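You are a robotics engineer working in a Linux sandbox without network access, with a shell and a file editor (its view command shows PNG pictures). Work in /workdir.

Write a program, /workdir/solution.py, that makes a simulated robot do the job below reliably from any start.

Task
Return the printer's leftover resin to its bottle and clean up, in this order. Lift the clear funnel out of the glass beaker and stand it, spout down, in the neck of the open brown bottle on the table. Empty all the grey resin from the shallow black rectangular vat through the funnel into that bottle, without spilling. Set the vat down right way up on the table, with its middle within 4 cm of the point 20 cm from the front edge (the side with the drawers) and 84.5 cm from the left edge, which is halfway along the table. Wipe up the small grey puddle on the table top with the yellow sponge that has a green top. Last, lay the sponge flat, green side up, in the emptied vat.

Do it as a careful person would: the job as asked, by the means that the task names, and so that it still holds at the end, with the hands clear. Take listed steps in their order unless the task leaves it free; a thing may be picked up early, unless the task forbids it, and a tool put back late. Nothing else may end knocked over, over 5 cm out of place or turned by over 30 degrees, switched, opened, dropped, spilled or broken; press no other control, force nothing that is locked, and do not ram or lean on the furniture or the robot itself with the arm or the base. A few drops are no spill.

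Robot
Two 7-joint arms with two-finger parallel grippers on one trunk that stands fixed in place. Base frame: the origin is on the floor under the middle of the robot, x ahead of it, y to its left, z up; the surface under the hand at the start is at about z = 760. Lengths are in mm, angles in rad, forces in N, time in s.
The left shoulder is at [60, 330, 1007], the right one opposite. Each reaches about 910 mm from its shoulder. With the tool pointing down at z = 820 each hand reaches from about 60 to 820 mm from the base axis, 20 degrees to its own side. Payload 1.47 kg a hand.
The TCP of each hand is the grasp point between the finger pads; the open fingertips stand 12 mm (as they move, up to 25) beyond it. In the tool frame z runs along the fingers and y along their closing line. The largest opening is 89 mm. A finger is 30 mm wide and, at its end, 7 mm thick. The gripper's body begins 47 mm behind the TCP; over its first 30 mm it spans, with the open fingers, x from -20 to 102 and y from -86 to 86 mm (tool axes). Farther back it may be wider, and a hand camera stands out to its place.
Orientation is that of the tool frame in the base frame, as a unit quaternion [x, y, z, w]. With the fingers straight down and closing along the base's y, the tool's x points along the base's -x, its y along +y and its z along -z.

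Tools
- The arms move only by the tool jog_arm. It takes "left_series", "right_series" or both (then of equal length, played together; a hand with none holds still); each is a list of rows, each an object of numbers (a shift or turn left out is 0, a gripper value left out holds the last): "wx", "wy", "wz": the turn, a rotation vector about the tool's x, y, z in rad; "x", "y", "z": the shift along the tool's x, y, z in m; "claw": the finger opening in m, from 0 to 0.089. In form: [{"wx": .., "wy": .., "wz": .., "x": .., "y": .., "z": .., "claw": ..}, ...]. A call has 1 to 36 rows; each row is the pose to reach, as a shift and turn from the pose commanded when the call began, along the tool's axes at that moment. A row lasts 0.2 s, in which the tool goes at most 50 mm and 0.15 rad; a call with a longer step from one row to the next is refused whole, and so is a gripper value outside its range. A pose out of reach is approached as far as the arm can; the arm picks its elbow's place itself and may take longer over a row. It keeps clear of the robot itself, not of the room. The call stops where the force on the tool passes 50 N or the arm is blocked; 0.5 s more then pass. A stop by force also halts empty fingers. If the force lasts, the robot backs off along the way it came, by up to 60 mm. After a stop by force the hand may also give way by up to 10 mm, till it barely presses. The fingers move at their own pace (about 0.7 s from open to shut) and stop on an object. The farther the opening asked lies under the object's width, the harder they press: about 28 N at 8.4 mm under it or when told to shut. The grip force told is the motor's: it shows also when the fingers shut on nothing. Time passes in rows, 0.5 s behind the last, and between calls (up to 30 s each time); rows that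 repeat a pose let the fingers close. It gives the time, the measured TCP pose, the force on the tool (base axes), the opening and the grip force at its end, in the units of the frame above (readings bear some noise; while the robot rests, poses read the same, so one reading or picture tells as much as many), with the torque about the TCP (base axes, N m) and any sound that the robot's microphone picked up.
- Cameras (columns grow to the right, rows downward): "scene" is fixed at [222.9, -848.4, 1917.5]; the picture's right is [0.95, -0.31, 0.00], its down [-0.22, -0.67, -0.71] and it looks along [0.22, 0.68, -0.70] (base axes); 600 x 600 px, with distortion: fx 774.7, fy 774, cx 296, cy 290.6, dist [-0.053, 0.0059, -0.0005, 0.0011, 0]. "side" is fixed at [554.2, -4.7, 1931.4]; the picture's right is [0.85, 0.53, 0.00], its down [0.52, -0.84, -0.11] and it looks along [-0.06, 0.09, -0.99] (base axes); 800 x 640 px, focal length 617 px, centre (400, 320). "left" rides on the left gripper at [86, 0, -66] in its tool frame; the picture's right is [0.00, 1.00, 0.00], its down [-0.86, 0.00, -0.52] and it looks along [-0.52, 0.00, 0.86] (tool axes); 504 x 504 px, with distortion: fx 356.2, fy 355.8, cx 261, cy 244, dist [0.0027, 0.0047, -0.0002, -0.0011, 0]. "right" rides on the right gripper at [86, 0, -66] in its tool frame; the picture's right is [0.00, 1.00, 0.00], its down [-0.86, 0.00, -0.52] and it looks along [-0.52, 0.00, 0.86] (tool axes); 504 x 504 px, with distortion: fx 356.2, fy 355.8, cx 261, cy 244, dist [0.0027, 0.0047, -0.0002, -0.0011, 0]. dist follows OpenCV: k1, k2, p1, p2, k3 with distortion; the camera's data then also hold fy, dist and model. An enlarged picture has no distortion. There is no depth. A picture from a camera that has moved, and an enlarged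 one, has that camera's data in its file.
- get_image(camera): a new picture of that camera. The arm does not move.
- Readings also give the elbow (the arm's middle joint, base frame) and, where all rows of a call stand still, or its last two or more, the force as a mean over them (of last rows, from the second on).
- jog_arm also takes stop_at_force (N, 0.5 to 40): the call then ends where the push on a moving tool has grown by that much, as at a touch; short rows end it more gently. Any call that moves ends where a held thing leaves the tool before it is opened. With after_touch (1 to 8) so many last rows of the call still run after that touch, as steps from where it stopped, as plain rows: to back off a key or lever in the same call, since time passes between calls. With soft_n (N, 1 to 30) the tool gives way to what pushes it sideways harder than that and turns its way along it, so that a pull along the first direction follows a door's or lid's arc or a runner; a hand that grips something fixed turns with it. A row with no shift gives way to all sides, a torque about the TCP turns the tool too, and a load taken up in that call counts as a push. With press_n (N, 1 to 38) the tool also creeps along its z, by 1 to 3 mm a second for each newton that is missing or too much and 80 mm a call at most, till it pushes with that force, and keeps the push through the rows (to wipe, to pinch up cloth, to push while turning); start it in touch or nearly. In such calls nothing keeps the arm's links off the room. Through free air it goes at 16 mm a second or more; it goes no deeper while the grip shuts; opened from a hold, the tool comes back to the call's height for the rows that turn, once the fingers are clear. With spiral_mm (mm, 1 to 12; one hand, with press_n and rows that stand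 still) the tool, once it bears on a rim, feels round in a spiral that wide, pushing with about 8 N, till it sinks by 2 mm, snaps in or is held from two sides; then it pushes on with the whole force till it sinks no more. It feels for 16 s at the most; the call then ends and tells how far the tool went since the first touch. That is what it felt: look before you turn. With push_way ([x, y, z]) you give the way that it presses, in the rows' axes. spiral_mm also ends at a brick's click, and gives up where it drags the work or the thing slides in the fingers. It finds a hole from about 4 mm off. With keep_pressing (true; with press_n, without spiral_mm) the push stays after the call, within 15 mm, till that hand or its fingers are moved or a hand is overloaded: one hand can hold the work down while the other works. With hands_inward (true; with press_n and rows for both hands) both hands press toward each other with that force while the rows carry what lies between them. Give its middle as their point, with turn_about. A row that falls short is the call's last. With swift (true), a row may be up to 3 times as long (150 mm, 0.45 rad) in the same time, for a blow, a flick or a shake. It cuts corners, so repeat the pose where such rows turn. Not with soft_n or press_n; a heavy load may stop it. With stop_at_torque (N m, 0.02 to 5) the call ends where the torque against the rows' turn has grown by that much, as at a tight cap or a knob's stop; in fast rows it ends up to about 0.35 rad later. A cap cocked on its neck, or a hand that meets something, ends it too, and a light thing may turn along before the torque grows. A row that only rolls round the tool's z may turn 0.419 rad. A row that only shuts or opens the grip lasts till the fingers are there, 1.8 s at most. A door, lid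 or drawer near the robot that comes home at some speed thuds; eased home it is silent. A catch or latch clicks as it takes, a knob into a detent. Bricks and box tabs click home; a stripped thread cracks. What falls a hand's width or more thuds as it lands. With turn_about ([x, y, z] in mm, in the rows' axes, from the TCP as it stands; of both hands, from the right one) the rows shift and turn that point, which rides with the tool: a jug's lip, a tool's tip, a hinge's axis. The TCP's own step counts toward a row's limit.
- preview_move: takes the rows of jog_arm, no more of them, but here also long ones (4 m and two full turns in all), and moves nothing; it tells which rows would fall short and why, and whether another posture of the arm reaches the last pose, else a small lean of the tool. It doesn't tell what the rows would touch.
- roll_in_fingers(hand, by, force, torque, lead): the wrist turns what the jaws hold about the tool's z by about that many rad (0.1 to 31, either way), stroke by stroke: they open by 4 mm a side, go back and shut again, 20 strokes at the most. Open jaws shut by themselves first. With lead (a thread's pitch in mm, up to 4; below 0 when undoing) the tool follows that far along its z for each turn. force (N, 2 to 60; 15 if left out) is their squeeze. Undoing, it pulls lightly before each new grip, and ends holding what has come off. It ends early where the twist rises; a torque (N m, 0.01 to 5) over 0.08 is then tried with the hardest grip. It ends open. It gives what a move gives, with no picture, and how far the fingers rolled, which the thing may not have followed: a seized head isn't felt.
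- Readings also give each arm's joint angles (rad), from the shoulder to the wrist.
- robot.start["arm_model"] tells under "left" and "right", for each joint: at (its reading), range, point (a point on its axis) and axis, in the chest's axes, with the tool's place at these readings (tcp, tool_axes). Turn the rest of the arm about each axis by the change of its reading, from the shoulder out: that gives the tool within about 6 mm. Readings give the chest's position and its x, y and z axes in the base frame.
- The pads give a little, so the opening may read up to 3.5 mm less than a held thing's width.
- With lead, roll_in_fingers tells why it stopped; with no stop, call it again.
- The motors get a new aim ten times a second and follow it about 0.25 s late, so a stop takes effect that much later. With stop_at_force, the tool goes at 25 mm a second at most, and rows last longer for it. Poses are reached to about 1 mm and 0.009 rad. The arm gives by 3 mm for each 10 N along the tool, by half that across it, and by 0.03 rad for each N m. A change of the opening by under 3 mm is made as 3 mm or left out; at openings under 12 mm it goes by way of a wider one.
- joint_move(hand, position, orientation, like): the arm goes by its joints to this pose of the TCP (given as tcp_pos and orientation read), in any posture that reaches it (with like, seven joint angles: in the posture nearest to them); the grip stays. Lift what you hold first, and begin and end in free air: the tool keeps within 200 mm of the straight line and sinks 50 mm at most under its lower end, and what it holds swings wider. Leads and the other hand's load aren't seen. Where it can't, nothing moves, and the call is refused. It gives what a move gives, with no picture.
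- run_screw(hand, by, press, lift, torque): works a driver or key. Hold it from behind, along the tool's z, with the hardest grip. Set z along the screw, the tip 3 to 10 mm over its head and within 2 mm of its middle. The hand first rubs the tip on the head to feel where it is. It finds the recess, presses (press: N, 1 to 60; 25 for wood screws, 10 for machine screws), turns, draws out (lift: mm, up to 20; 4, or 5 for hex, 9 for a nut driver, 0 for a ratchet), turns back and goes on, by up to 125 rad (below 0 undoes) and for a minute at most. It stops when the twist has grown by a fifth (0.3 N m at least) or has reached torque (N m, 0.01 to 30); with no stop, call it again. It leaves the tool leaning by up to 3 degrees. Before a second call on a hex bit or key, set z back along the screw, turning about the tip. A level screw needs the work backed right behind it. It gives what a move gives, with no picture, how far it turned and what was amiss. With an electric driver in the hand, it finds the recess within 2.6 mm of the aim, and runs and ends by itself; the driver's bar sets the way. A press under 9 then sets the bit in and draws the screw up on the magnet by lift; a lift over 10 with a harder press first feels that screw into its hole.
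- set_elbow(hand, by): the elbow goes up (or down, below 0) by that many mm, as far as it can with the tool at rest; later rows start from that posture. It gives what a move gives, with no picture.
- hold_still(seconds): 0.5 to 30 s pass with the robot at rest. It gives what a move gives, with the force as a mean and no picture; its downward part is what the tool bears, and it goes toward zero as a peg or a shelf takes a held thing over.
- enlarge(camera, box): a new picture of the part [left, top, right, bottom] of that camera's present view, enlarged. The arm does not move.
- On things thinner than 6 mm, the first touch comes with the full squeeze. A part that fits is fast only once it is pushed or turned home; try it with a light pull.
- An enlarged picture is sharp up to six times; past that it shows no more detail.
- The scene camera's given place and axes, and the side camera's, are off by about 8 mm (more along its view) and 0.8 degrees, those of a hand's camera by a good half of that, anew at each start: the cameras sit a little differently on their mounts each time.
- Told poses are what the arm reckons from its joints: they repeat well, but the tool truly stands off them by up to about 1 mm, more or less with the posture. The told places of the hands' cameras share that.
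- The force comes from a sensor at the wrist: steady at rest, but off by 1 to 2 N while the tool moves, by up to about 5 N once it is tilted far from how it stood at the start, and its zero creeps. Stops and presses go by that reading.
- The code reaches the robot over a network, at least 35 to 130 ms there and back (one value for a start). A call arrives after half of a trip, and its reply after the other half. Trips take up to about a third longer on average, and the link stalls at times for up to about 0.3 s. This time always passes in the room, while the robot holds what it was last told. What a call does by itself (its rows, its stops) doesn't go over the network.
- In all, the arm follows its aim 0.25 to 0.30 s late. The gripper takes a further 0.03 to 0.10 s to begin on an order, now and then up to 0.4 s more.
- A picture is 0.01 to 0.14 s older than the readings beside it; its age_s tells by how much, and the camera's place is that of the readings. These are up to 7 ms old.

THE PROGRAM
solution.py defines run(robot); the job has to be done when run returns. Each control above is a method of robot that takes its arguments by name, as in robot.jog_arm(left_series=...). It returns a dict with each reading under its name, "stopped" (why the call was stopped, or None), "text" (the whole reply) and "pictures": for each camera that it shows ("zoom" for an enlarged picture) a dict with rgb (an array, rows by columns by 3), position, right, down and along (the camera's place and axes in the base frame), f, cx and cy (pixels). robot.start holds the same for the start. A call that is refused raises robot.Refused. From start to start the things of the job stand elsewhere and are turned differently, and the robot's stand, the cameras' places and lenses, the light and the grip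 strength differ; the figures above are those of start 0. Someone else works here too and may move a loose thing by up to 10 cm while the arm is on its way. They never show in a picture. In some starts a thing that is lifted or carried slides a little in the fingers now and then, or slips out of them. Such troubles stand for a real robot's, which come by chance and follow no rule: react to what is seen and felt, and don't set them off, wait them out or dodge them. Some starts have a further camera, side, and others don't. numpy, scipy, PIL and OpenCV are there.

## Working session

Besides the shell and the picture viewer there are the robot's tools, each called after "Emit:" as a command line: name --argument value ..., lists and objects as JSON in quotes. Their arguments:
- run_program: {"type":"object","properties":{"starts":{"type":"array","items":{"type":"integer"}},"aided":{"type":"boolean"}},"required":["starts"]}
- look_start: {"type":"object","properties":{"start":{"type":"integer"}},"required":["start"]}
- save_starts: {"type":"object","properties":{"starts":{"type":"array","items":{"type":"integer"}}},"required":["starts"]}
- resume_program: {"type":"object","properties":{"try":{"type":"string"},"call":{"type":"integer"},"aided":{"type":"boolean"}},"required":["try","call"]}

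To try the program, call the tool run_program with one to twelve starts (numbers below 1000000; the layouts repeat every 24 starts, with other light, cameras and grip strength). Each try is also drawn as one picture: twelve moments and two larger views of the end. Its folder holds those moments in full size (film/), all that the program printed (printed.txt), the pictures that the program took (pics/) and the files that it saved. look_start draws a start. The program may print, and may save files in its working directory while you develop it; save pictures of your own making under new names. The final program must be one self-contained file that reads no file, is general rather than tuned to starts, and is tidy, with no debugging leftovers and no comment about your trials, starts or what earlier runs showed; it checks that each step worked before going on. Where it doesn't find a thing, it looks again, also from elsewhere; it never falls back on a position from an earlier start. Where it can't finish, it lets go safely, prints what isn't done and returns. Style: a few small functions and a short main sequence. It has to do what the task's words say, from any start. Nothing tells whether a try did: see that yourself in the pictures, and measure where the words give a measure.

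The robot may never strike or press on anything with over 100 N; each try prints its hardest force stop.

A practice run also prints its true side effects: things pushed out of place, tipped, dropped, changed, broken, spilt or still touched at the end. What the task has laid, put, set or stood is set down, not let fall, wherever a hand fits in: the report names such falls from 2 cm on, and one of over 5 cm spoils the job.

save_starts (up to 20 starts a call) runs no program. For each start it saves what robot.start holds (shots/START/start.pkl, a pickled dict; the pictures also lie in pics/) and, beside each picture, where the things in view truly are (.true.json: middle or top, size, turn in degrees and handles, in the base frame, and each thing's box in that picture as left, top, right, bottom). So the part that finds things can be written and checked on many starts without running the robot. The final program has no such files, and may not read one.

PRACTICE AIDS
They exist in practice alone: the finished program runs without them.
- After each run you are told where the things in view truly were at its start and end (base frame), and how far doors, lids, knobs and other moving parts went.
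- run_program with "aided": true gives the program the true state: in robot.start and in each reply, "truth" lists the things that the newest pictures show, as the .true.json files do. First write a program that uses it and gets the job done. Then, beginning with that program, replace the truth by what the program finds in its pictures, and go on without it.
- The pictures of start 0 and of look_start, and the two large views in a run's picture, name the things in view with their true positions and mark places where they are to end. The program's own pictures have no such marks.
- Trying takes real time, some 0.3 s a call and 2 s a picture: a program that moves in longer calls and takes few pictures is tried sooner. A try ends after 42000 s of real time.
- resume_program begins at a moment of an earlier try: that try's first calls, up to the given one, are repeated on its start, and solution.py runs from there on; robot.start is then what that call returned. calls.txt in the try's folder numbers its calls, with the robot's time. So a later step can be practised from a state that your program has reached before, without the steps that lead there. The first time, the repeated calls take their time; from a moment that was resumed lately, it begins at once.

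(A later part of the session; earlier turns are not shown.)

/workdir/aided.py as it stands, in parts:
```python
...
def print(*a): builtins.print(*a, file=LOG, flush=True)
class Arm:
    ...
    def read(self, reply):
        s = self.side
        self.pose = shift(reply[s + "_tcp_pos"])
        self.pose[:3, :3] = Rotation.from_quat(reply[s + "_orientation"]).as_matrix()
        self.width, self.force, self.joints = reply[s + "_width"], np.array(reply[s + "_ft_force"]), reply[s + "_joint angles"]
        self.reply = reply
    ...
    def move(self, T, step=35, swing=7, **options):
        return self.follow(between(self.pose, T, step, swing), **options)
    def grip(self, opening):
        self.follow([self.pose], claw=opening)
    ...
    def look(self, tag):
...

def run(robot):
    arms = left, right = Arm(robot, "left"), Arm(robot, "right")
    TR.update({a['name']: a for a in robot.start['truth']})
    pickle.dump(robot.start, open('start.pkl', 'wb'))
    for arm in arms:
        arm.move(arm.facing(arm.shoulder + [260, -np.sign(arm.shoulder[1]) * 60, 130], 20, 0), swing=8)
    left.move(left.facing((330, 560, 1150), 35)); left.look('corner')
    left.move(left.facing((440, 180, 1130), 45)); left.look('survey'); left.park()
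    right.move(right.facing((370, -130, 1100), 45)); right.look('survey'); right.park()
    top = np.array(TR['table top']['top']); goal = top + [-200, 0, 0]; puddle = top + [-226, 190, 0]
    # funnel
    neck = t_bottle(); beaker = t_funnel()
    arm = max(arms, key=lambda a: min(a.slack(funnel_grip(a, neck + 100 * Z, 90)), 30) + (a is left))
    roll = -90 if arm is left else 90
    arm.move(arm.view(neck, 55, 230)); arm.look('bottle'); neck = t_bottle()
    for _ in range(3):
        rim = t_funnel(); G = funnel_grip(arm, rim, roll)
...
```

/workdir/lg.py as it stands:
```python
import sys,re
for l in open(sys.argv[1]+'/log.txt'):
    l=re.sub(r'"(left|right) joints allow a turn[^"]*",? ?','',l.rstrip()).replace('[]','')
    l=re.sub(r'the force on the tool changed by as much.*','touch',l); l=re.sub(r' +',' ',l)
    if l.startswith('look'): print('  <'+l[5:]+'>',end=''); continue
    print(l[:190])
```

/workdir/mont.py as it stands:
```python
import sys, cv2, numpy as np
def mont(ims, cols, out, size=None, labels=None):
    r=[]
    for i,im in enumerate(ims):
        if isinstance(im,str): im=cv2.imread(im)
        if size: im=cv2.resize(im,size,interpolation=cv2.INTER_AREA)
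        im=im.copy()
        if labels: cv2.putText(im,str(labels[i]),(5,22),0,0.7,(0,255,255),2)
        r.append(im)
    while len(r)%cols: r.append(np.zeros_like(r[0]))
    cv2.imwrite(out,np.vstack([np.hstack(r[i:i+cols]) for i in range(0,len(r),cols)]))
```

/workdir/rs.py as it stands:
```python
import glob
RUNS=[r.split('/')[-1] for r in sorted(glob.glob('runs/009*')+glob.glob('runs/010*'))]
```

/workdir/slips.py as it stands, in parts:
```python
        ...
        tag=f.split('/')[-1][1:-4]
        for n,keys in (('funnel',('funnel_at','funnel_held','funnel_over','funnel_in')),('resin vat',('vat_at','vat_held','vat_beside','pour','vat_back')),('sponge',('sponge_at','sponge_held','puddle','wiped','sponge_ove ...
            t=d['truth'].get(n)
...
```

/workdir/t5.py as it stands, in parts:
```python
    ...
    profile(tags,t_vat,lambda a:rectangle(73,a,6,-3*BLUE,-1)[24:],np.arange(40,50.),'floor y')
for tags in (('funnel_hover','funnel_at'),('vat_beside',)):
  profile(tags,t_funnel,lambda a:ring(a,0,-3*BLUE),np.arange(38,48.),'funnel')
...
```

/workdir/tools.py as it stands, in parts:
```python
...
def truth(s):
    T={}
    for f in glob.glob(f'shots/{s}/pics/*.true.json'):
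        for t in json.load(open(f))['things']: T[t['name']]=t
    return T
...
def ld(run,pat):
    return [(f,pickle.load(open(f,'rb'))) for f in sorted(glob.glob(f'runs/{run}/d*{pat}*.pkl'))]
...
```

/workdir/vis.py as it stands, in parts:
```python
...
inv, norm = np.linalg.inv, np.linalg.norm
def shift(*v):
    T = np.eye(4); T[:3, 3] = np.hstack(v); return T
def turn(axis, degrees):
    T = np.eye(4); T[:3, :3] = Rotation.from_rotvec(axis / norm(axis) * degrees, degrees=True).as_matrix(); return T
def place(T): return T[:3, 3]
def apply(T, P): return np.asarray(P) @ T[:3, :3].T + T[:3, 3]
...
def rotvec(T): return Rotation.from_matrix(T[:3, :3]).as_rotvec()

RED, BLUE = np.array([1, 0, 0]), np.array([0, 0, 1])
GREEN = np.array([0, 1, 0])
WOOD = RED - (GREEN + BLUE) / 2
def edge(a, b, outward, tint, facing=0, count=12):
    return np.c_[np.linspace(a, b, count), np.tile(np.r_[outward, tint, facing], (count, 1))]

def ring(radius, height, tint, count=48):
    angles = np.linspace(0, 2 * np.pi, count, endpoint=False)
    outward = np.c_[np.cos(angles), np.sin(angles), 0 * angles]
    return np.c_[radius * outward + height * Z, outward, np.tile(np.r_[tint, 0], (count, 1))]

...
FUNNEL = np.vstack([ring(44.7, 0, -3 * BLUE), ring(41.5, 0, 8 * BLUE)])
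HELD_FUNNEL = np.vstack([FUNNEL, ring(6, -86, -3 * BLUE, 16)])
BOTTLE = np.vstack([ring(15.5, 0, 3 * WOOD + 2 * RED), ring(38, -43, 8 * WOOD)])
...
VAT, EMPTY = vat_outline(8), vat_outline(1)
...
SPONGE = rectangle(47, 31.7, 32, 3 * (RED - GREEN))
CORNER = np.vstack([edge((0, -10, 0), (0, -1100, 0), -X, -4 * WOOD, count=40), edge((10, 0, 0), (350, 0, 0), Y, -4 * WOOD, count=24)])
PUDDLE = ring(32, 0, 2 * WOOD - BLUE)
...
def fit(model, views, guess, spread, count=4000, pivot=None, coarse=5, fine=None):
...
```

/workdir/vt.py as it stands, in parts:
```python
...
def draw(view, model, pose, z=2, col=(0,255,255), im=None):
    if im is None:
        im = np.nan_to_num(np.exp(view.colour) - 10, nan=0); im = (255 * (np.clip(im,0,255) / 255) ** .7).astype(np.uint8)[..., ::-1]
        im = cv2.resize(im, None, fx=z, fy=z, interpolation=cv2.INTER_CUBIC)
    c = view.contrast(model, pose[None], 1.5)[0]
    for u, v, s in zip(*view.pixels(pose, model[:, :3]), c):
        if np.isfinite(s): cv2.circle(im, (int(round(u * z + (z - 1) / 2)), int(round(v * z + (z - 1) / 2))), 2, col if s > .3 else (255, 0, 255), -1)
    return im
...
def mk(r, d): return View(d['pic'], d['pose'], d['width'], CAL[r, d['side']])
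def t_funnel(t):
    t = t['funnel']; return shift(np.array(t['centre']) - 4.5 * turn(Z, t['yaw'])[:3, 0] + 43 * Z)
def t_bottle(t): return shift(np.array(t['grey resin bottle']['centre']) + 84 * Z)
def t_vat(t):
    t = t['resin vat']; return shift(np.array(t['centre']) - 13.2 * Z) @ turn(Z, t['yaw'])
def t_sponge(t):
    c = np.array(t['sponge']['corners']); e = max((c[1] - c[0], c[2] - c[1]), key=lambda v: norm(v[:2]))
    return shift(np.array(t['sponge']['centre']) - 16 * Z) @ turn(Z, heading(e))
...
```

View /workdir/v/a.png

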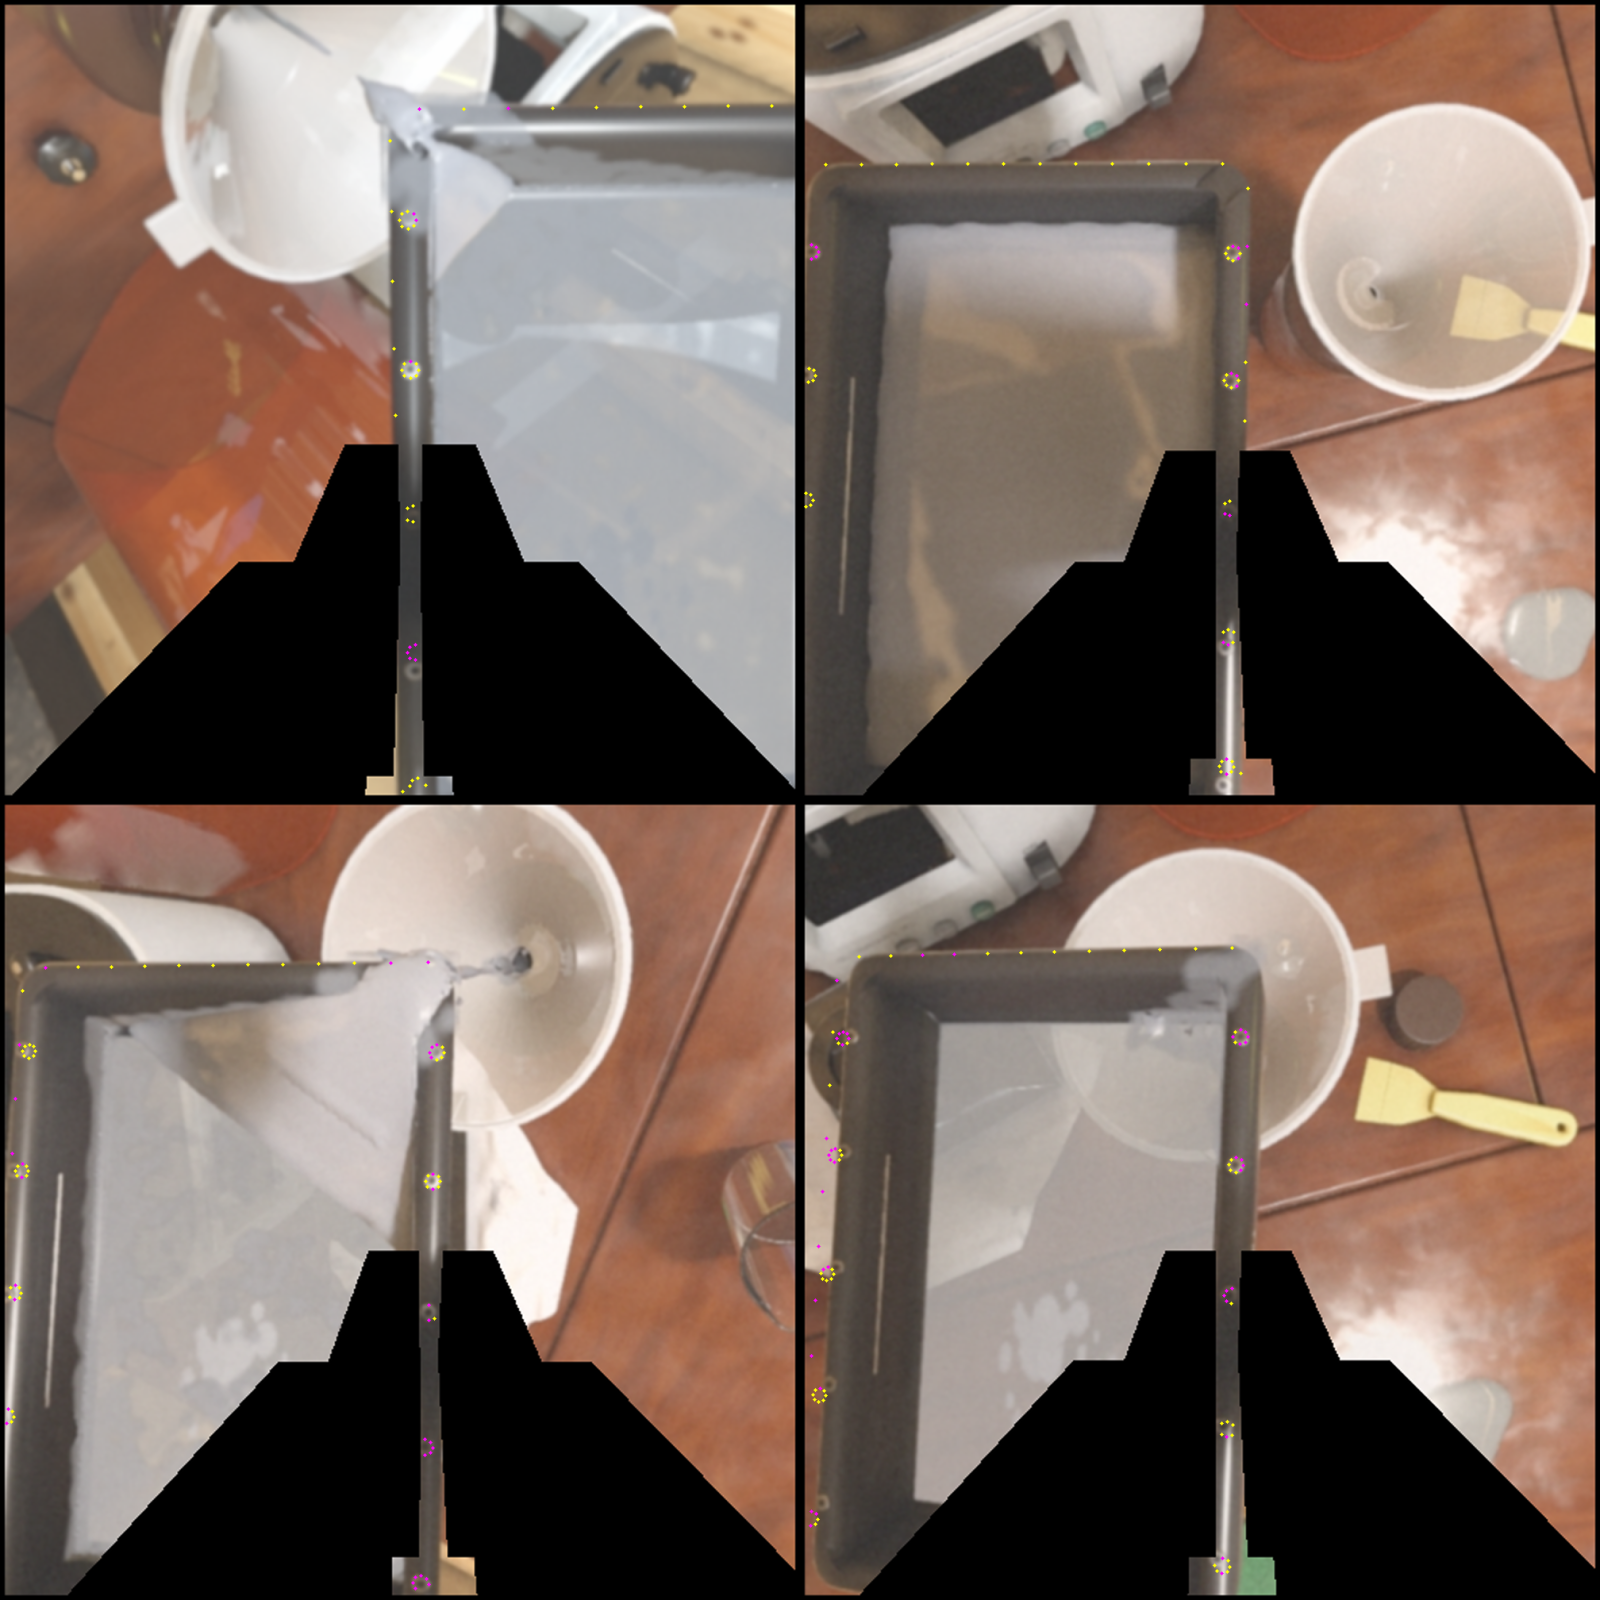

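```bash
cd /workdir && cat > t7.py <<'E'
from vt import *
import sys
ims=[]
def model(side,kind):
    S=[]
    for x in range(-60,61,30):
        if kind=='a': S.append(ring(1.7,26.5,-3*GREEN,12)+np.r_[x,51*side,np.zeros(8)])
        if kind in 'bc':
            for r,t in ((1.7,-4),(0.6,4)): S.append(ring(r,26.5,t*GREEN,8)+np.r_[x,51*side,np.zeros(8)])
    if kind!='c': S+= [edge((s*81.5,side*45,26),(s*81.5,side*10,26),s*X,2*RED+2*WOOD,-1,8) for s in (1,-1)]
    return np.vstack(S)
for kind in sys.argv[1]:
  print(kind)
  for r in RUNS:
    f,d=ld(r,'vat_at')[0]; grip=inv(t_vat(d['truth']))@d['pose']; out=[]; side=np.sign(grip[1,3]); M=model(side,kind); ref=None
    for f,d in ld(r,''):
        tag=f.split('/')[-1][4:-4]
        if not tag.startswith(('vat_held','vat_beside','pour','vat_back')): continue
        v=mk(r,d); G=d['pose']@inv(grip); P,q=fit(M,[v],G,(12,2,14,0,7,1),30000,pivot=d['pose'],coarse=1.2,fine=.4)
        D=inv(G)@P; e=apply(D,[0,51*side,26])-[0,51*side,26]
        out.append('%d,%d/%d q%d'%(*np.round(e[[0,2]]),round(np.degrees(rotvec(D)[1])),q*100))
        if r=='010_start5' and tag in('vat_beside','pour30','poured') or r=='010_start3' and tag=='pour65': ims.append(draw(v,M,P))
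    print(r[9:],' | '.join(out))
mont(ims[-4:],2,'v/a.png',(800,800))
E
python3 t7.py ab
```

```text
a
1 0,0/-1 q75 | -1,-5/2 q62 | 0,0/-1 q73 | -1,-5/2 q47 | -1,-5/2 q50 | -1,-6/3 q54 | 0,1/-2 q62 | 0,1/-2 q59 | 0,2/-3 q52 | 0,2/-2 q57 | 0,2/-2 q61 | -1,-5/2 q46 | 0,0/-1 q66
2 -1,-2/3 q58 | -1,-2/3 q60 | -1,-5/4 q67 | 0,-2/3 q63 | 0,-2/2 q63 | -1,-6/5 q60 | -1,-6/6 q45 | -1,1/1 q68 | -6,-11/-7 q41 | -1,-4/4 q58 | -1,-4/4 q67 | -1,-2/3 q64 | -2,-6/6 q61
13 0,-5/-7 q65 | 0,-7/-6 q64 | 0,-6/-5 q64 | 0,-5/-7 q57 | 0,-6/-6 q63 | -1,1/0 q79 | 0,-6/-7 q45 | 0,-6/-7 q51 | -1,-6/-6 q50 | 0,-7/-7 q52 | 0,-7/-7 q59 | 0,-6/-7 q63 | 0,-6/-5 q64
14 -2,2/-1 q82 | -1,1/0 q82 | -2,2/0 q78 | -1,9/-4 q67 | 0,8/-3 q64 | -2,-2/2 q54 | -1,-3/4 q43 | -2,2/-1 q60 | -1,1/0 q66 | -1,0/0 q60 | -1,1/0 q67 | -2,2/-1 q75 | 0,9/-4 q73
15 -1,-3/-2 q64 | -1,-3/-2 q60 | 0,-10/-7 q54 | 0,-1/1 q73 | 1,-11/-7 q53 | 0,-1/0 q82 | -1,-1/0 q71 | -1,-2/0 q68 | -1,-2/1 q68 | -1,-11/-7 q51 | -1,-11/-7 q54 | 0,-10/-7 q53 | 0,-1/1 q82
3 0,-6/-5 q70 | 0,-5/-5 q71 | 0,-5/-5 q66 | 0,-8/-4 q66 | 0,-8/-4 q65 | 0,-8/-4 q61 | -2,-2/-3 q49 | 0,-2/1 q72 | 0,-5/6 q65 | -1,-8/-4 q54 | 0,-9/-4 q59 | 0,-8/-4 q67 | 0,-9/-5 q70
4 -1,-6/3 q64 | -1,-6/3 q61 | 0,0/-1 q76 | -2,-7/3 q50 | 0,-1/-1 q64 | -1,-7/3 q48 | 1,-7/2 q32 | -2,-10/2 q41 | 0,-5/-1 q62 | -1,-14/3 q41 | -1,-14/3 q43 | -1,-3/-2 q58 | -1,-2/-3 q70
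5 0,-1/0 q84 | 0,-4/-3 q64 | -1,-5/-3 q59 | 0,-15/2 q58 | -1,-15/2 q60 | -1,-15/1 q53 | 0,-12/4 q52 | 0,-13/3 q56 | 0,-12/4 q51 | 3,-13/0 q51 | 4,-13/1 q45 | 7,4/-6 q33 | 4,-14/1 q76
7 -1,-3/-2 q74 | -1,-3/-2 q69 | -1,-7/-4 q70 | 0,-7/-4 q68 | -1,-6/-5 q68 | -1,-6/-4 q50 | -1,-1/0 q65 | -2,-1/0 q77 | -2,-4/5 q66 | -2,-9/-5 q55 | -2,-8/-5 q57 | 0,-7/-5 q68 | -1,-7/-5 q74
9 -1,-3/-3 q67 | -1,-3/-4 q63 | -1,-4/-2 q59 | -1,-6/-4 q62 | -1,-6/-4 q55 | -1,-9/-7 q51 | -1,-8/-6 q45 | -1,-8/-6 q50 | -1,-8/-7 q48 | -2,-7/-7 q51 | -2,-7/-7 q52 | -1,-7/-5 q55 | -1,-6/-5 q57
b
1 0,0/-1 q82 | 0,1/-1 q82 | 0,1/-1 q83 | 0,1/-2 q73 | 0,1/-2 q75 | 0,1/-2 q79 | 0,1/-2 q64 | 0,1/-2 q66 | -1,2/-2 q63 | 0,2/-2 q69 | 0,2/-2 q73 | 0,1/-1 q75 | 0,1/-2 q76
2 -1,1/0 q86 | -1,1/0 q88 | 0,1/0 q92 | 0,1/0 q84 | -1,1/0 q83 | -1,1/0 q82 | -1,1/0 q80 | -1,1/1 q71 | -1,1/1 q76 | -1,1/0 q73 | -1,1/0 q87 | -1,0/0 q83 | -1,0/1 q93
13 0,1/0 q88 | 0,1/0 q88 | 0,1/0 q89 | 0,1/0 q88 | 0,1/0 q88 | -1,1/0 q87 | -1,1/0 q68 | 0,1/-1 q75 | -1,0/0 q76 | -1,0/-1 q72 | -1,0/-1 q84 | 0,1/-1 q88 | 0,1/0 q88
14 -2,1/0 q85 | -2,1/0 q87 | -2,2/-1 q85 | -2,2/0 q83 | -1,1/-1 q82 | -2,2/-1 q79 | -1,1/-1 q64 | -2,2/-1 q72 | -1,1/0 q74 | -1,0/0 q70 | -1,1/0 q77 | -2,2/-1 q81 | -1,1/-1 q83
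15 -1,-1/0 q84 | -1,-1/0 q82 | 0,-1/1 q86 | 0,-1/1 q81 | 0,-1/1 q82 | 0,-1/1 q88 | -1,-2/0 q75 | -1,-2/0 q75 | -1,-1/0 q77 | -1,-2/1 q65 | -1,-2/1 q77 | 0,-1/1 q79 | 0,-1/1 q89
3 0,0/0 q86 | 0,0/0 q86 | 0,1/0 q88 | 0,-2/0 q78 | 0,-2/1 q77 | 0,-2/0 q77 | 0,-2/1 q66 | 0,-2/1 q75 | 0,-3/1 q67 | -1,-3/0 q60 | 0,-3/0 q69 | 0,-2/0 q78 | 0,-2/1 q83
4 0,0/-1 q84 | 0,0/-1 q84 | 0,0/-2 q82 | -1,0/-1 q76 | 0,0/-1 q76 | 0,0/-1 q65 | -1,-2/-3 q48 | -1,-3/-2 q63 | 0,-4/-2 q68 | 0,-4/-2 q65 | 0,-4/-2 q66 | -1,-2/-2 q69 | -1,-3/-2 q77
5 0,-1/0 q90 | 0,-1/0 q88 | -1,-2/1 q83 | 0,-12/5 q72 | -1,-12/4 q76 | 0,-12/4 q55 | 0,-12/4 q52 | 0,-15/1 q32 | 0,-13/2 q40 | 3,-14/-1 q31 | 4,-7/5 q34 | 3,-8/7 q37 | 4,-14/1 q81
7 0,-1/0 q93 | -1,-1/0 q93 | -1,-1/0 q94 | 0,-1/0 q87 | -1,-1/0 q86 | -1,-1/0 q85 | -1,-1/1 q75 | -1,-1/0 q79 | -2,-2/0 q69 | -2,-2/0 q72 | -2,-2/0 q82 | -1,-1/0 q88 | -1,-8/-7 q61
9 -1,-1/-1 q84 | -1,-1/-1 q83 | -1,-1/0 q83 | -1,-1/0 q73 | -1,0/0 q58 | -1,-1/0 q76 | -1,-1/-1 q69 | -1,-1/-1 q68 | -1,-1/-1 q73 | -1,-1/-1 q65 | -1,-1/-1 q72 | -1,-2/0 q79 | -1,-1/-1 q82
```

```bash
cd /workdir && cat > t8.py <<'E'
from vt import *
ims=[]
print('funnel in hand: spout tip error (world), tilt, q')
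for r in RUNS:
    f,d=ld(r,'funnel_at')[0]; F=t_funnel(d['truth']); grip=inv(F)@d['pose']; out=[]
    for tag in ('funnel_at','funnel_held','funnel_over','funnel_in'):
      for f,d in ld(r,tag):
        v=mk(r,d); G=d['pose']@inv(grip); P,q=fit(HELD_FUNNEL,[v],G,(12,5,14,12,12,12),30000,pivot=d['pose'],coarse=3)
        t=d['truth']['funnel']; c=np.array(t['centre'])-4.5*turn(Z,t['yaw'])[:3,0]
        out.append('%d,%d,%d t%d/%d q%d'%(*np.round(apply(P,-43*Z)-c),np.degrees(np.arccos(P[2,2])),t['tilt'],q*100))
        if r in RUNS[:4] and tag=='funnel_over': ims.append(draw(v,HELD_FUNNEL,P)[200:900,300:1000])
    print(r[9:],' | '.join(out))
mont(ims,2,'v/a.png')
print('survey')
for r in RUNS:
    D=[d for tag in ('corner','survey') for f,d in ld(r,tag)]; V=[mk(r,d) for d in D]; t=truth(int(r[9:])); out=[]
    top=np.array(t['table top']['top'])
    for name,model,T,yaw,kw in (('fun',FUNNEL,t_funnel(t),0,{}),('bot',BOTTLE,t_bottle(t),0,{}),('vat',VAT,t_vat(t),90,{}),('sp',SPONGE,t_sponge(t),90,{}),('pud',PUDDLE,shift(top+[-226,190,0]),0,dict(fine=5,coarse=7))):
        t0=time.time()
        P,q=fit(model,V[1:],shift(550,50,T[2,3]),(330,400,0,0,0,yaw),120000 if yaw else 30000,**kw)
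        out.append('%s %d,%d q%d %.0fs'%(name,*np.round(place(P)-place(T))[:2],q*100,time.time()-t0))
    P,q=fit(CORNER,V,shift(230,700,760),(150,200,0,0,0,10),30000)
    out.append('goal %d,%d q%d'%(*np.round(apply(P,[200,-845,0])-top+[200,0,0])[:2],q*100))
    print(r[9:],' | '.join(out))
E
python3 t8.py
```

```text
funnel in hand: spout tip error (world), tilt, q
1 0,0,0 t0/0 q72 | 1,1,1 t0/1 q60 | 0,0,0 t1/1 q61 | 0,0,1 t0/1 q62 | 10,-13,-7 t2/1 q41
2 0,-1,0 t0/0 q77 | 3,-4,-2 t0/1 q61 | 0,-2,0 t1/1 q70 | 0,-2,0 t1/1 q65 | 4,-5,-2 t0/1 q49
13 -1,2,1 t0/0 q74 | -2,5,-1 t1/1 q60 | -2,2,1 t1/1 q62 | -1,2,1 t1/2 q53 | 0,2,1 t1/2 q39
14 -1,0,-1 t0/0 q76 | 0,-2,-2 t0/1 q67 | 0,-2,-1 t1/1 q62 | -1,-1,-1 t1/1 q64 | 1,-3,-2 t0/1 q50
15 1,0,-1 t0/0 q77 | 1,-1,-1 t1/1 q70 | 1,-1,-1 t1/1 q68 | 1,-2,-1 t1/1 q65 | -1,0,0 t1/1 q52
3 0,0,-1 t0/0 q75 | 0,-1,-1 t1/2 q57 | 1,-2,-1 t1/2 q63 | 0,0,0 t1/2 q61 | -1,1,0 t2/2 q49
4 0,0,-1 t0/0 q77 | 6,-5,-4 t0/1 q61 | 0,-1,-1 t1/1 q66 | 0,-1,-1 t0/1 q60 | -2,1,0 t1/1 q53
5 -2,0,-2 t0/0 q80 | -1,-2,-3 t1/1 q70 | -1,-1,-2 t1/1 q70 | -1,-1,-2 t1/1 q68 | -2,-1,-2 t1/1 q54
7 -1,1,-1 t0/0 q78 | 1,-1,-2 t0/0 q63 | 1,0,-1 t0/0 q70 | -1,0,-2 t0/1 q69 | -1,2,-1 t1/1 q56
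9 -1,3,-2 t1/0 q77 | 0,1,-2 t2/1 q70 | 0,1,-1 t2/1 q68 | 0,2,-2 t2/1 q63 | 9,-6,-7 t1/1 q47
survey
1 fun -2,-1 q49 1s | bot -148,131 q27 1s | vat 3,1 q73 4s | sp -1,0 q78 1s | pud 4,-2 q95 0s | goal 3,-3 q72
2 fun 0,1 q51 1s | bot 2,0 q54 1s | vat 4,2 q69 4s | sp 1,0 q88 1s | pud 5,-1 q90 0s | goal 4,-2 q74
13 fun -5,3 q35 1s | bot -401,206 q17 1s | vat -1,3 q67 4s | sp -3,1 q85 1s | pud 0,1 q94 0s | goal 0,-5 q72
14 fun -1,-1 q55 1s | bot 1,1 q67 1s | vat 4,1 q56 4s | sp -1,0 q86 1s | pud 5,-1 q95 0s | goal 3,-1 q74
15 fun 0,1 q73 1s | bot 3,3 q47 1s | vat 6,1 q62 4s | sp 2,1 q81 1s | pud 6,0 q90 0s | goal 6,-2 q75
3 fun -2,0 q59 0s | bot -3,0 q48 0s | vat 4,0 q53 3s | sp -1,-2 q79 1s | pud 3,-4 q77 0s | goal 4,-8 q75
4 fun -3,1 q59 0s | bot -2,1 q60 1s | vat -1,4 q69 3s | sp -2,-2 q86 1s | pud 1,0 q95 0s | goal 0,-4 q75
5 fun -2,1 q39 1s | bot -3,2 q49 1s | vat 5,7 q52 4s | sp 1,0 q76 1s | pud 4,1 q92 0s | goal 6,-1 q65
7 fun 1,-1 q71 1s | bot 3,0 q45 1s | vat 3,1 q57 4s | sp 1,0 q91 1s | pud 4,1 q71 0s | goal 4,0 q81
9 fun 2,-1 q49 1s | bot 4,-1 q56 1s | vat 4,1 q66 4s | sp 4,-1 q79 1s | pud 6,-1 q94 0s | goal 4,2 q66
```

View /workdir/v/a.png

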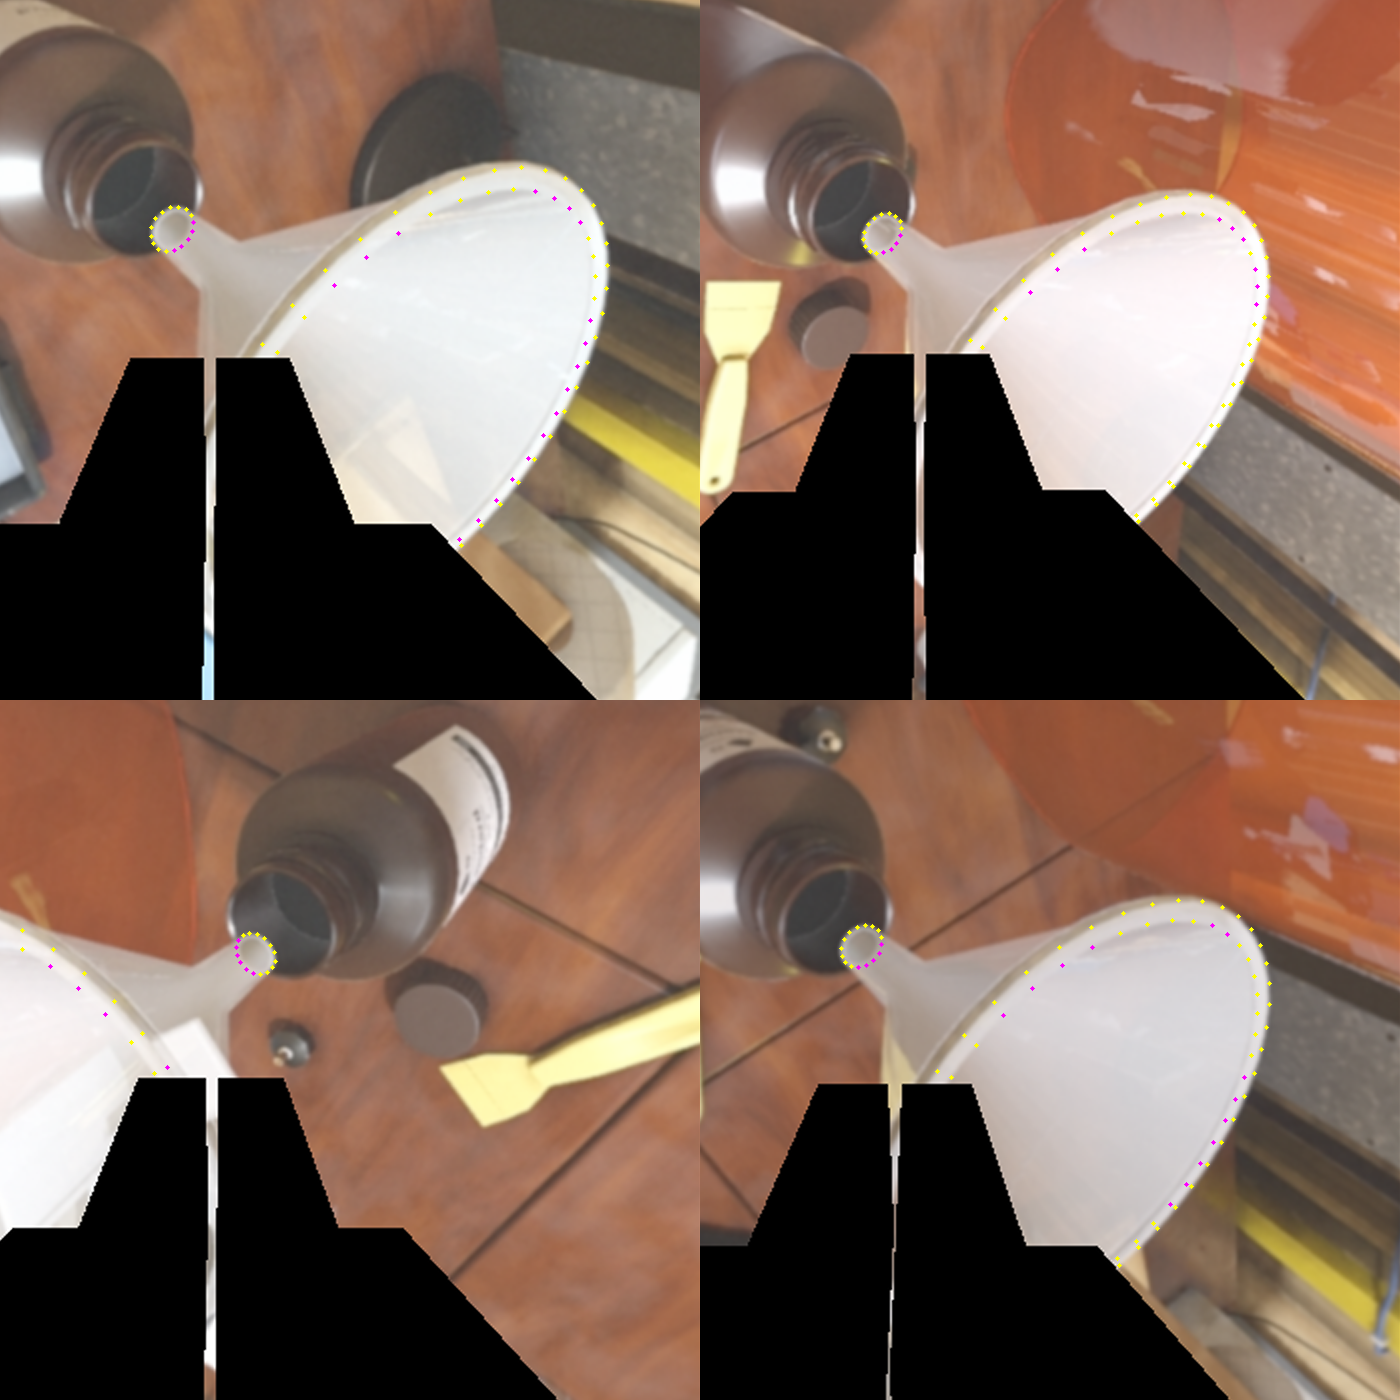

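```bash
cd /workdir && python3 -c "
from tools import *
L=[ld('010_start3',t)[-1] for t in ('sponge_at','wiped','sponge_over','_end')]
mont([d['pic']['rgb'][...,::-1] for f,d in L],4,'v/a.png',(480,480))
for f,d in L: print(d['width'],d['truth']['sponge'],d['pose'][:3,3],d['pose'][:3,2])
"; python3 lg.py runs/010_start3 | tail -9 | cut -c1-170; cat runs/010_start3/calls.txt | tail -8 | cut -c1-200; cat runs/010_start3/printed.txt | tail
```

```text
81.6 {'name': 'sponge', 'centre': [451.0, 141.0, 776.0], 'corners': [[500.0, 164.0, 763.0], [411.0, 177.0, 777.0], [402.0, 118.0, 763.0], [491.0, 105.0, 763.0]], 'top_z': 792.0} [452.  140.8 798. ] [-3.99120494e-03  2.88231450e-04 -9.99991994e-01]
45.2 {'name': 'sponge', 'centre': [354.0, 114.0, 891.0], 'corners': [[385.0, 70.0, 878.0], [386.0, 157.0, 879.0], [323.0, 159.0, 880.0], [322.0, 72.0, 880.0]], 'top_z': 910.0} [354.2 113.7 919.8] [-0.00141443  0.00141443 -0.999998  ]
45.2 {'name': 'sponge', 'centre': [382.0, -138.0, 891.0], 'corners': [[435.0, -143.0, 880.0], [403.0, -89.0, 879.0], [328.0, -134.0, 879.0], [360.0, -188.0, 880.0]], 'top_z': 910.0} [ 383.2 -136.7  919.6] [-0.00298942  0.00332758 -0.99999   ]
67.7 {'name': 'sponge', 'centre': [383.0, -141.0, 891.0], 'corners': [[438.0, -145.0, 883.0], [405.0, -90.0, 899.0], [329.0, -137.0, 898.0], [361.0, -191.0, 882.0]], 'top_z': 911.0} [ 382.8 -136.1  925. ] [ 0.  0. -1.]
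  <36 wiped> l 208.0 [ 383. -137. 920.] err 0.8 0.4 w 45.2 5.2 F [-0.3 -0.3 0. ] q [ 0.6 0.4 0.4 1.7 -0.2 1.1 1.6] 
 truth sponge [382.0, -138.0, 891.0] None None
  <37 sponge_over> l 213.5 [ 382. -136. 812.] err 0.7 0.2 w 45.2 5.2 F [-0.3 -0.5 0.3] q [ 0.6 0.5 0.4 1.8 -0.3 0.8 1.7] 
 l 215.6 [ 383. -137. 805.] err 13.1 0.2 w 45.6 5.6 F [-0.2 0. 2.1] q [ 0.6 0.6 0.4 1.8 -0.3 0.8 1.7] ["stopped in row 8 (left hand): touch
 l 217.1 [ 383. -136. 805.] err 0.5 0.0 w 67.7 0.1 F [-0.3 -0.4 0.2] q [ 0.6 0.6 0.4 1.8 -0.3 0.8 1.7] 
 l 220.1 [ 383. -136. 925.] err 0.3 0.1 w 67.7 0.1 F [-0.1 -0.2 -0.4] q [ 0.6 0.4 0.4 1.7 -0.2 1.1 1.6] 
 truth sponge [383.0, -141.0, 891.0] None None
  <38 end> l 222.0 [ 383. -136. 1050.] err 0.5 0.0 w 67.7 0.0 F [-0.1 -0.4 -0.1] q [ 0.6 0.3 0.4 1.4 -0.1 1.4 1.6] 
 l 225.8 [ 321. 331. 1076.] err 2.0 0.3 w 67.7 0.0 F [-0.3 -0.2 0.1] q [ 0.4 -1.1 -0.2 2.6 -0.3 1.3 0.3] 
95 208.1 s get_image
96 213.5 s jog_arm
97 215.6 s jog_arm
98 217.1 s jog_arm
99 220.1 s jog_arm
100 220.2 s get_image
101 222.0 s jog_arm
102 225.8 s jog_arm
```

View /workdir/v/a.png

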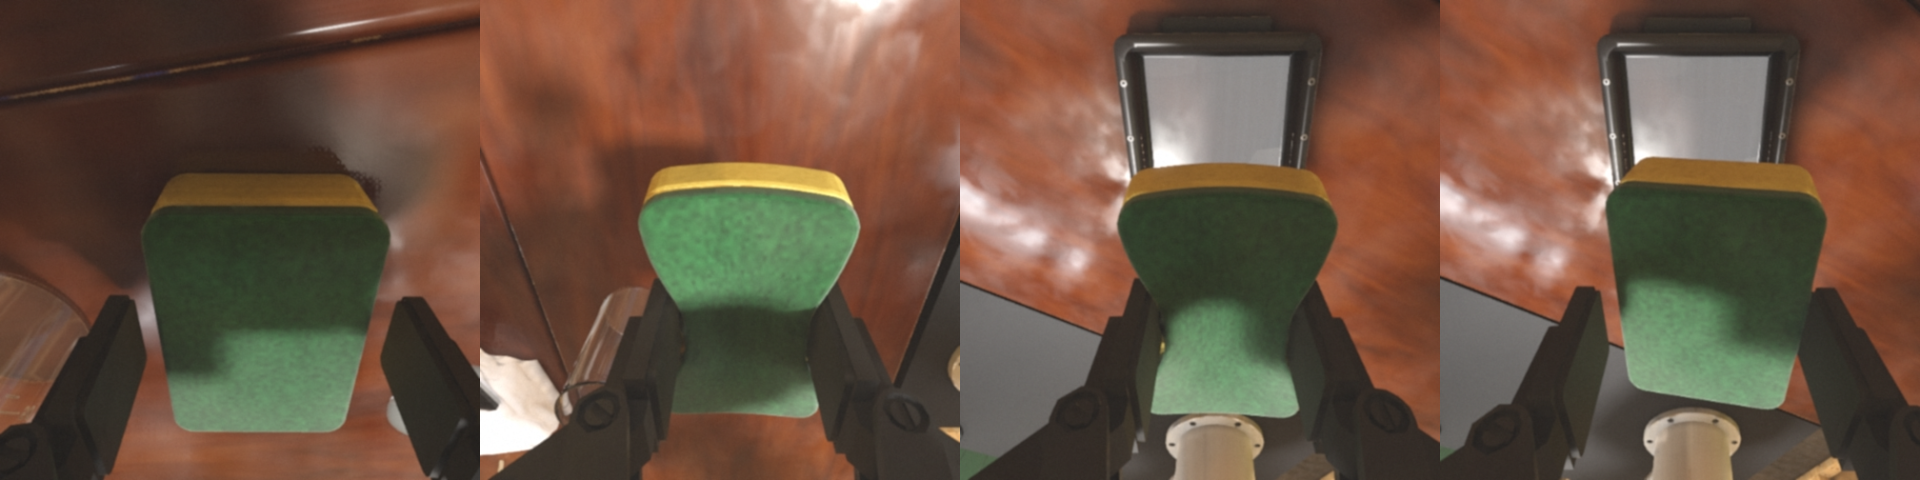

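```bash
cd /workdir && python3 - <<'E'
s=open('aided.py').read()
s=s[:s.index('def run(robot)')]+'''
def run(robot):
    arm = Arm(robot, "left")
    arm.look('a')
    arm.grip(75); arm.look('b')
    arm.move(shift(0,0,10) @ arm.pose, step=3); arm.look('c')
    arm.grip(89); arm.look('d')
    arm.move(shift(0,0,50) @ arm.pose, step=8); arm.look('e')
'''
open('solution.py','w').write(s)
E
```

```text
(no output)
```

Emit:
resume_program --try "010_start3" --call 97 --aided true

```text
start 3: the program ran to its end; ended at 224 s after 9 calls; force stops 0; side effects: none; picture: runs/011_start3/film.png
truly, at the start (base frame, mm): funnel middle [440.0, 245.0, 831.0], turned -90.0 degrees; resin vat middle [473.0, -195.0, 773.0], turned 21.0 degrees; grey resin bottle middle [607.0, 155.0, 844.0], turned 143.0 degrees; table top top [582.0, -137.0, 760.0], turned -90.0 degrees; sponge middle [451.0, 141.0, 776.0]; vat top [473.0, -195.0, 764.0], turned 21.0 degrees
truly, at the end (base frame, mm): funnel middle [606.0, 151.0, 933.0], turned -98.0 degrees; resin vat middle [383.0, -136.0, 773.0], turned 31.0 degrees; grey resin bottle middle [607.0, 155.0, 844.0], turned 143.0 degrees; table top top [582.0, -137.0, 760.0], turned -90.0 degrees; sponge middle [382.0, -139.0, 778.0]; vat top [383.0, -136.0, 764.0], turned 31.0 degrees; plastic scraper middle [562.0, -5.0, 765.0], turned -117.0 degrees; resin bottle cap middle [629.0, 11.0, 771.0], turned -90.0 degrees; wash tub lid middle [515.0, -412.0, 852.0], turned -90.0 degrees; alcohol wash tub middle [515.0, -412.0, 802.0], turned -90.0 degrees; spray trigger middle [621.0, -366.0, 924.0], turned to -0.0 degrees (shut 0.0, open 26.0); alcohol spray bottle middle [645.0, -380.0, 865.0], turned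 -30.0 degrees; plate thumb screw middle [691.0, 89.0, 768.0], turned -90.0 degrees; lab beaker middle [441.0, 251.0, 807.0], turned -95.0 degrees; lamp swing arm middle [682.0, -370.0, 1241.0], turned to 80.0 degrees (shut 0.0, open 80.0); grey printed rook middle [630.0, -450.0, 781.0], turned -90.0 degrees
truly, parts that move: spray trigger turns from 0 (shut) to 26 (open) degrees: -0 at the start, -0 to -0 on the way, -0 at the end; lamp swing arm turns from 0 (shut) to 80 (open) degrees: 80 at the start, 80 to 80 on the way, 80 at the end; right vat clamp turns from 0 (shut) to 90 (open) degrees: 0 at the start, 0 to 0 on the way, 0 at the end; printer print button slides from 0 (shut) to 2 (open) mm: -0 at the start, -0 to -0 on the way, -0 at the end; easel back leg turns from 0 (shut) to 34 (open) degrees: -0 at the start, -0 to -0 on the way, -0 at the end; printer power switch slides from 0 (shut) to 9 (open) mm: -0 at the start, -0 to -0 on the way, -0 at the end; printer clean button slides from 0 (shut) to 2 (open) mm: -0 at the start, -0 to -0 on the way, -0 at the end; printer carriage slides from -88 (shut) to 55 (open) mm: -0 at the start, -0 to -0 on the way, -0 at the end
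```

```bash
cd /workdir && python3 -c "
from tools import *
L=ld('011_start3','')
mont([d['pic']['rgb'][...,::-1] for f,d in L],5,'v/a.png',(400,400))
for f,d in L: print(d['width'],d['truth']['sponge']['centre'],d['truth']['resin vat']['centre'])
"; python3 lg.py runs/011_start3 | cut -c1-150; ls runs/011_start3 runs/011_start3/pics
```

```text
45.6 [382.0, -138.0, 779.0] [383.0, -136.0, 773.0]
74.8 [382.0, -139.0, 778.0] [383.0, -136.0, 773.0]
74.8 [382.0, -139.0, 778.0] [383.0, -136.0, 773.0]
88.7 [382.0, -139.0, 778.0] [383.0, -136.0, 773.0]
88.7 [382.0, -139.0, 778.0] [383.0, -136.0, 773.0]
  <1 a> l 217.4 [ 383. -136. 805.] err 0.5 0.0 w 74.8 0.1 F [-0.2 -0.5 0.2] q [ 0.6 0.6 0.4 1.8 -0.3 0.8 1.7] 
  <2 b> l 219.3 [ 383. -136. 815.] err 0.4 0.1 w 74.8 0.1 F [-0.3 -0.3 0. ] q [ 0.6 0.5 0.4 1.8 -0.3 0.8 1.7] 
  <3 c> l 221.0 [ 383. -136. 815.] err 0.2 0.0 w 88.7 0.0 F [-0.2 -0.2 0. ] q [ 0.6 0.5 0.4 1.8 -0.3 0.8 1.7] 
  <4 d> l 223.5 [ 383. -136. 864.] err 0.4 0.0 w 88.7 0.0 F [-0.2 -0.4 0.1] q [ 0.6 0.5 0.4 1.8 -0.2 1. 1.7] 
  <5 e>
runs/011_start3:
calls.txt
d01_a.pkl
d02_b.pkl
d03_c.pkl
d04_d.pkl
d05_e.pkl
film
film.png
log.txt
pics
printed.txt
solution.py

runs/011_start3/pics:
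126_left.json
126_left.png
128_left.json
128_left.png
131_left.json
131_left.png
133_left.json
133_left.png
135_left.json
135_left.png
```

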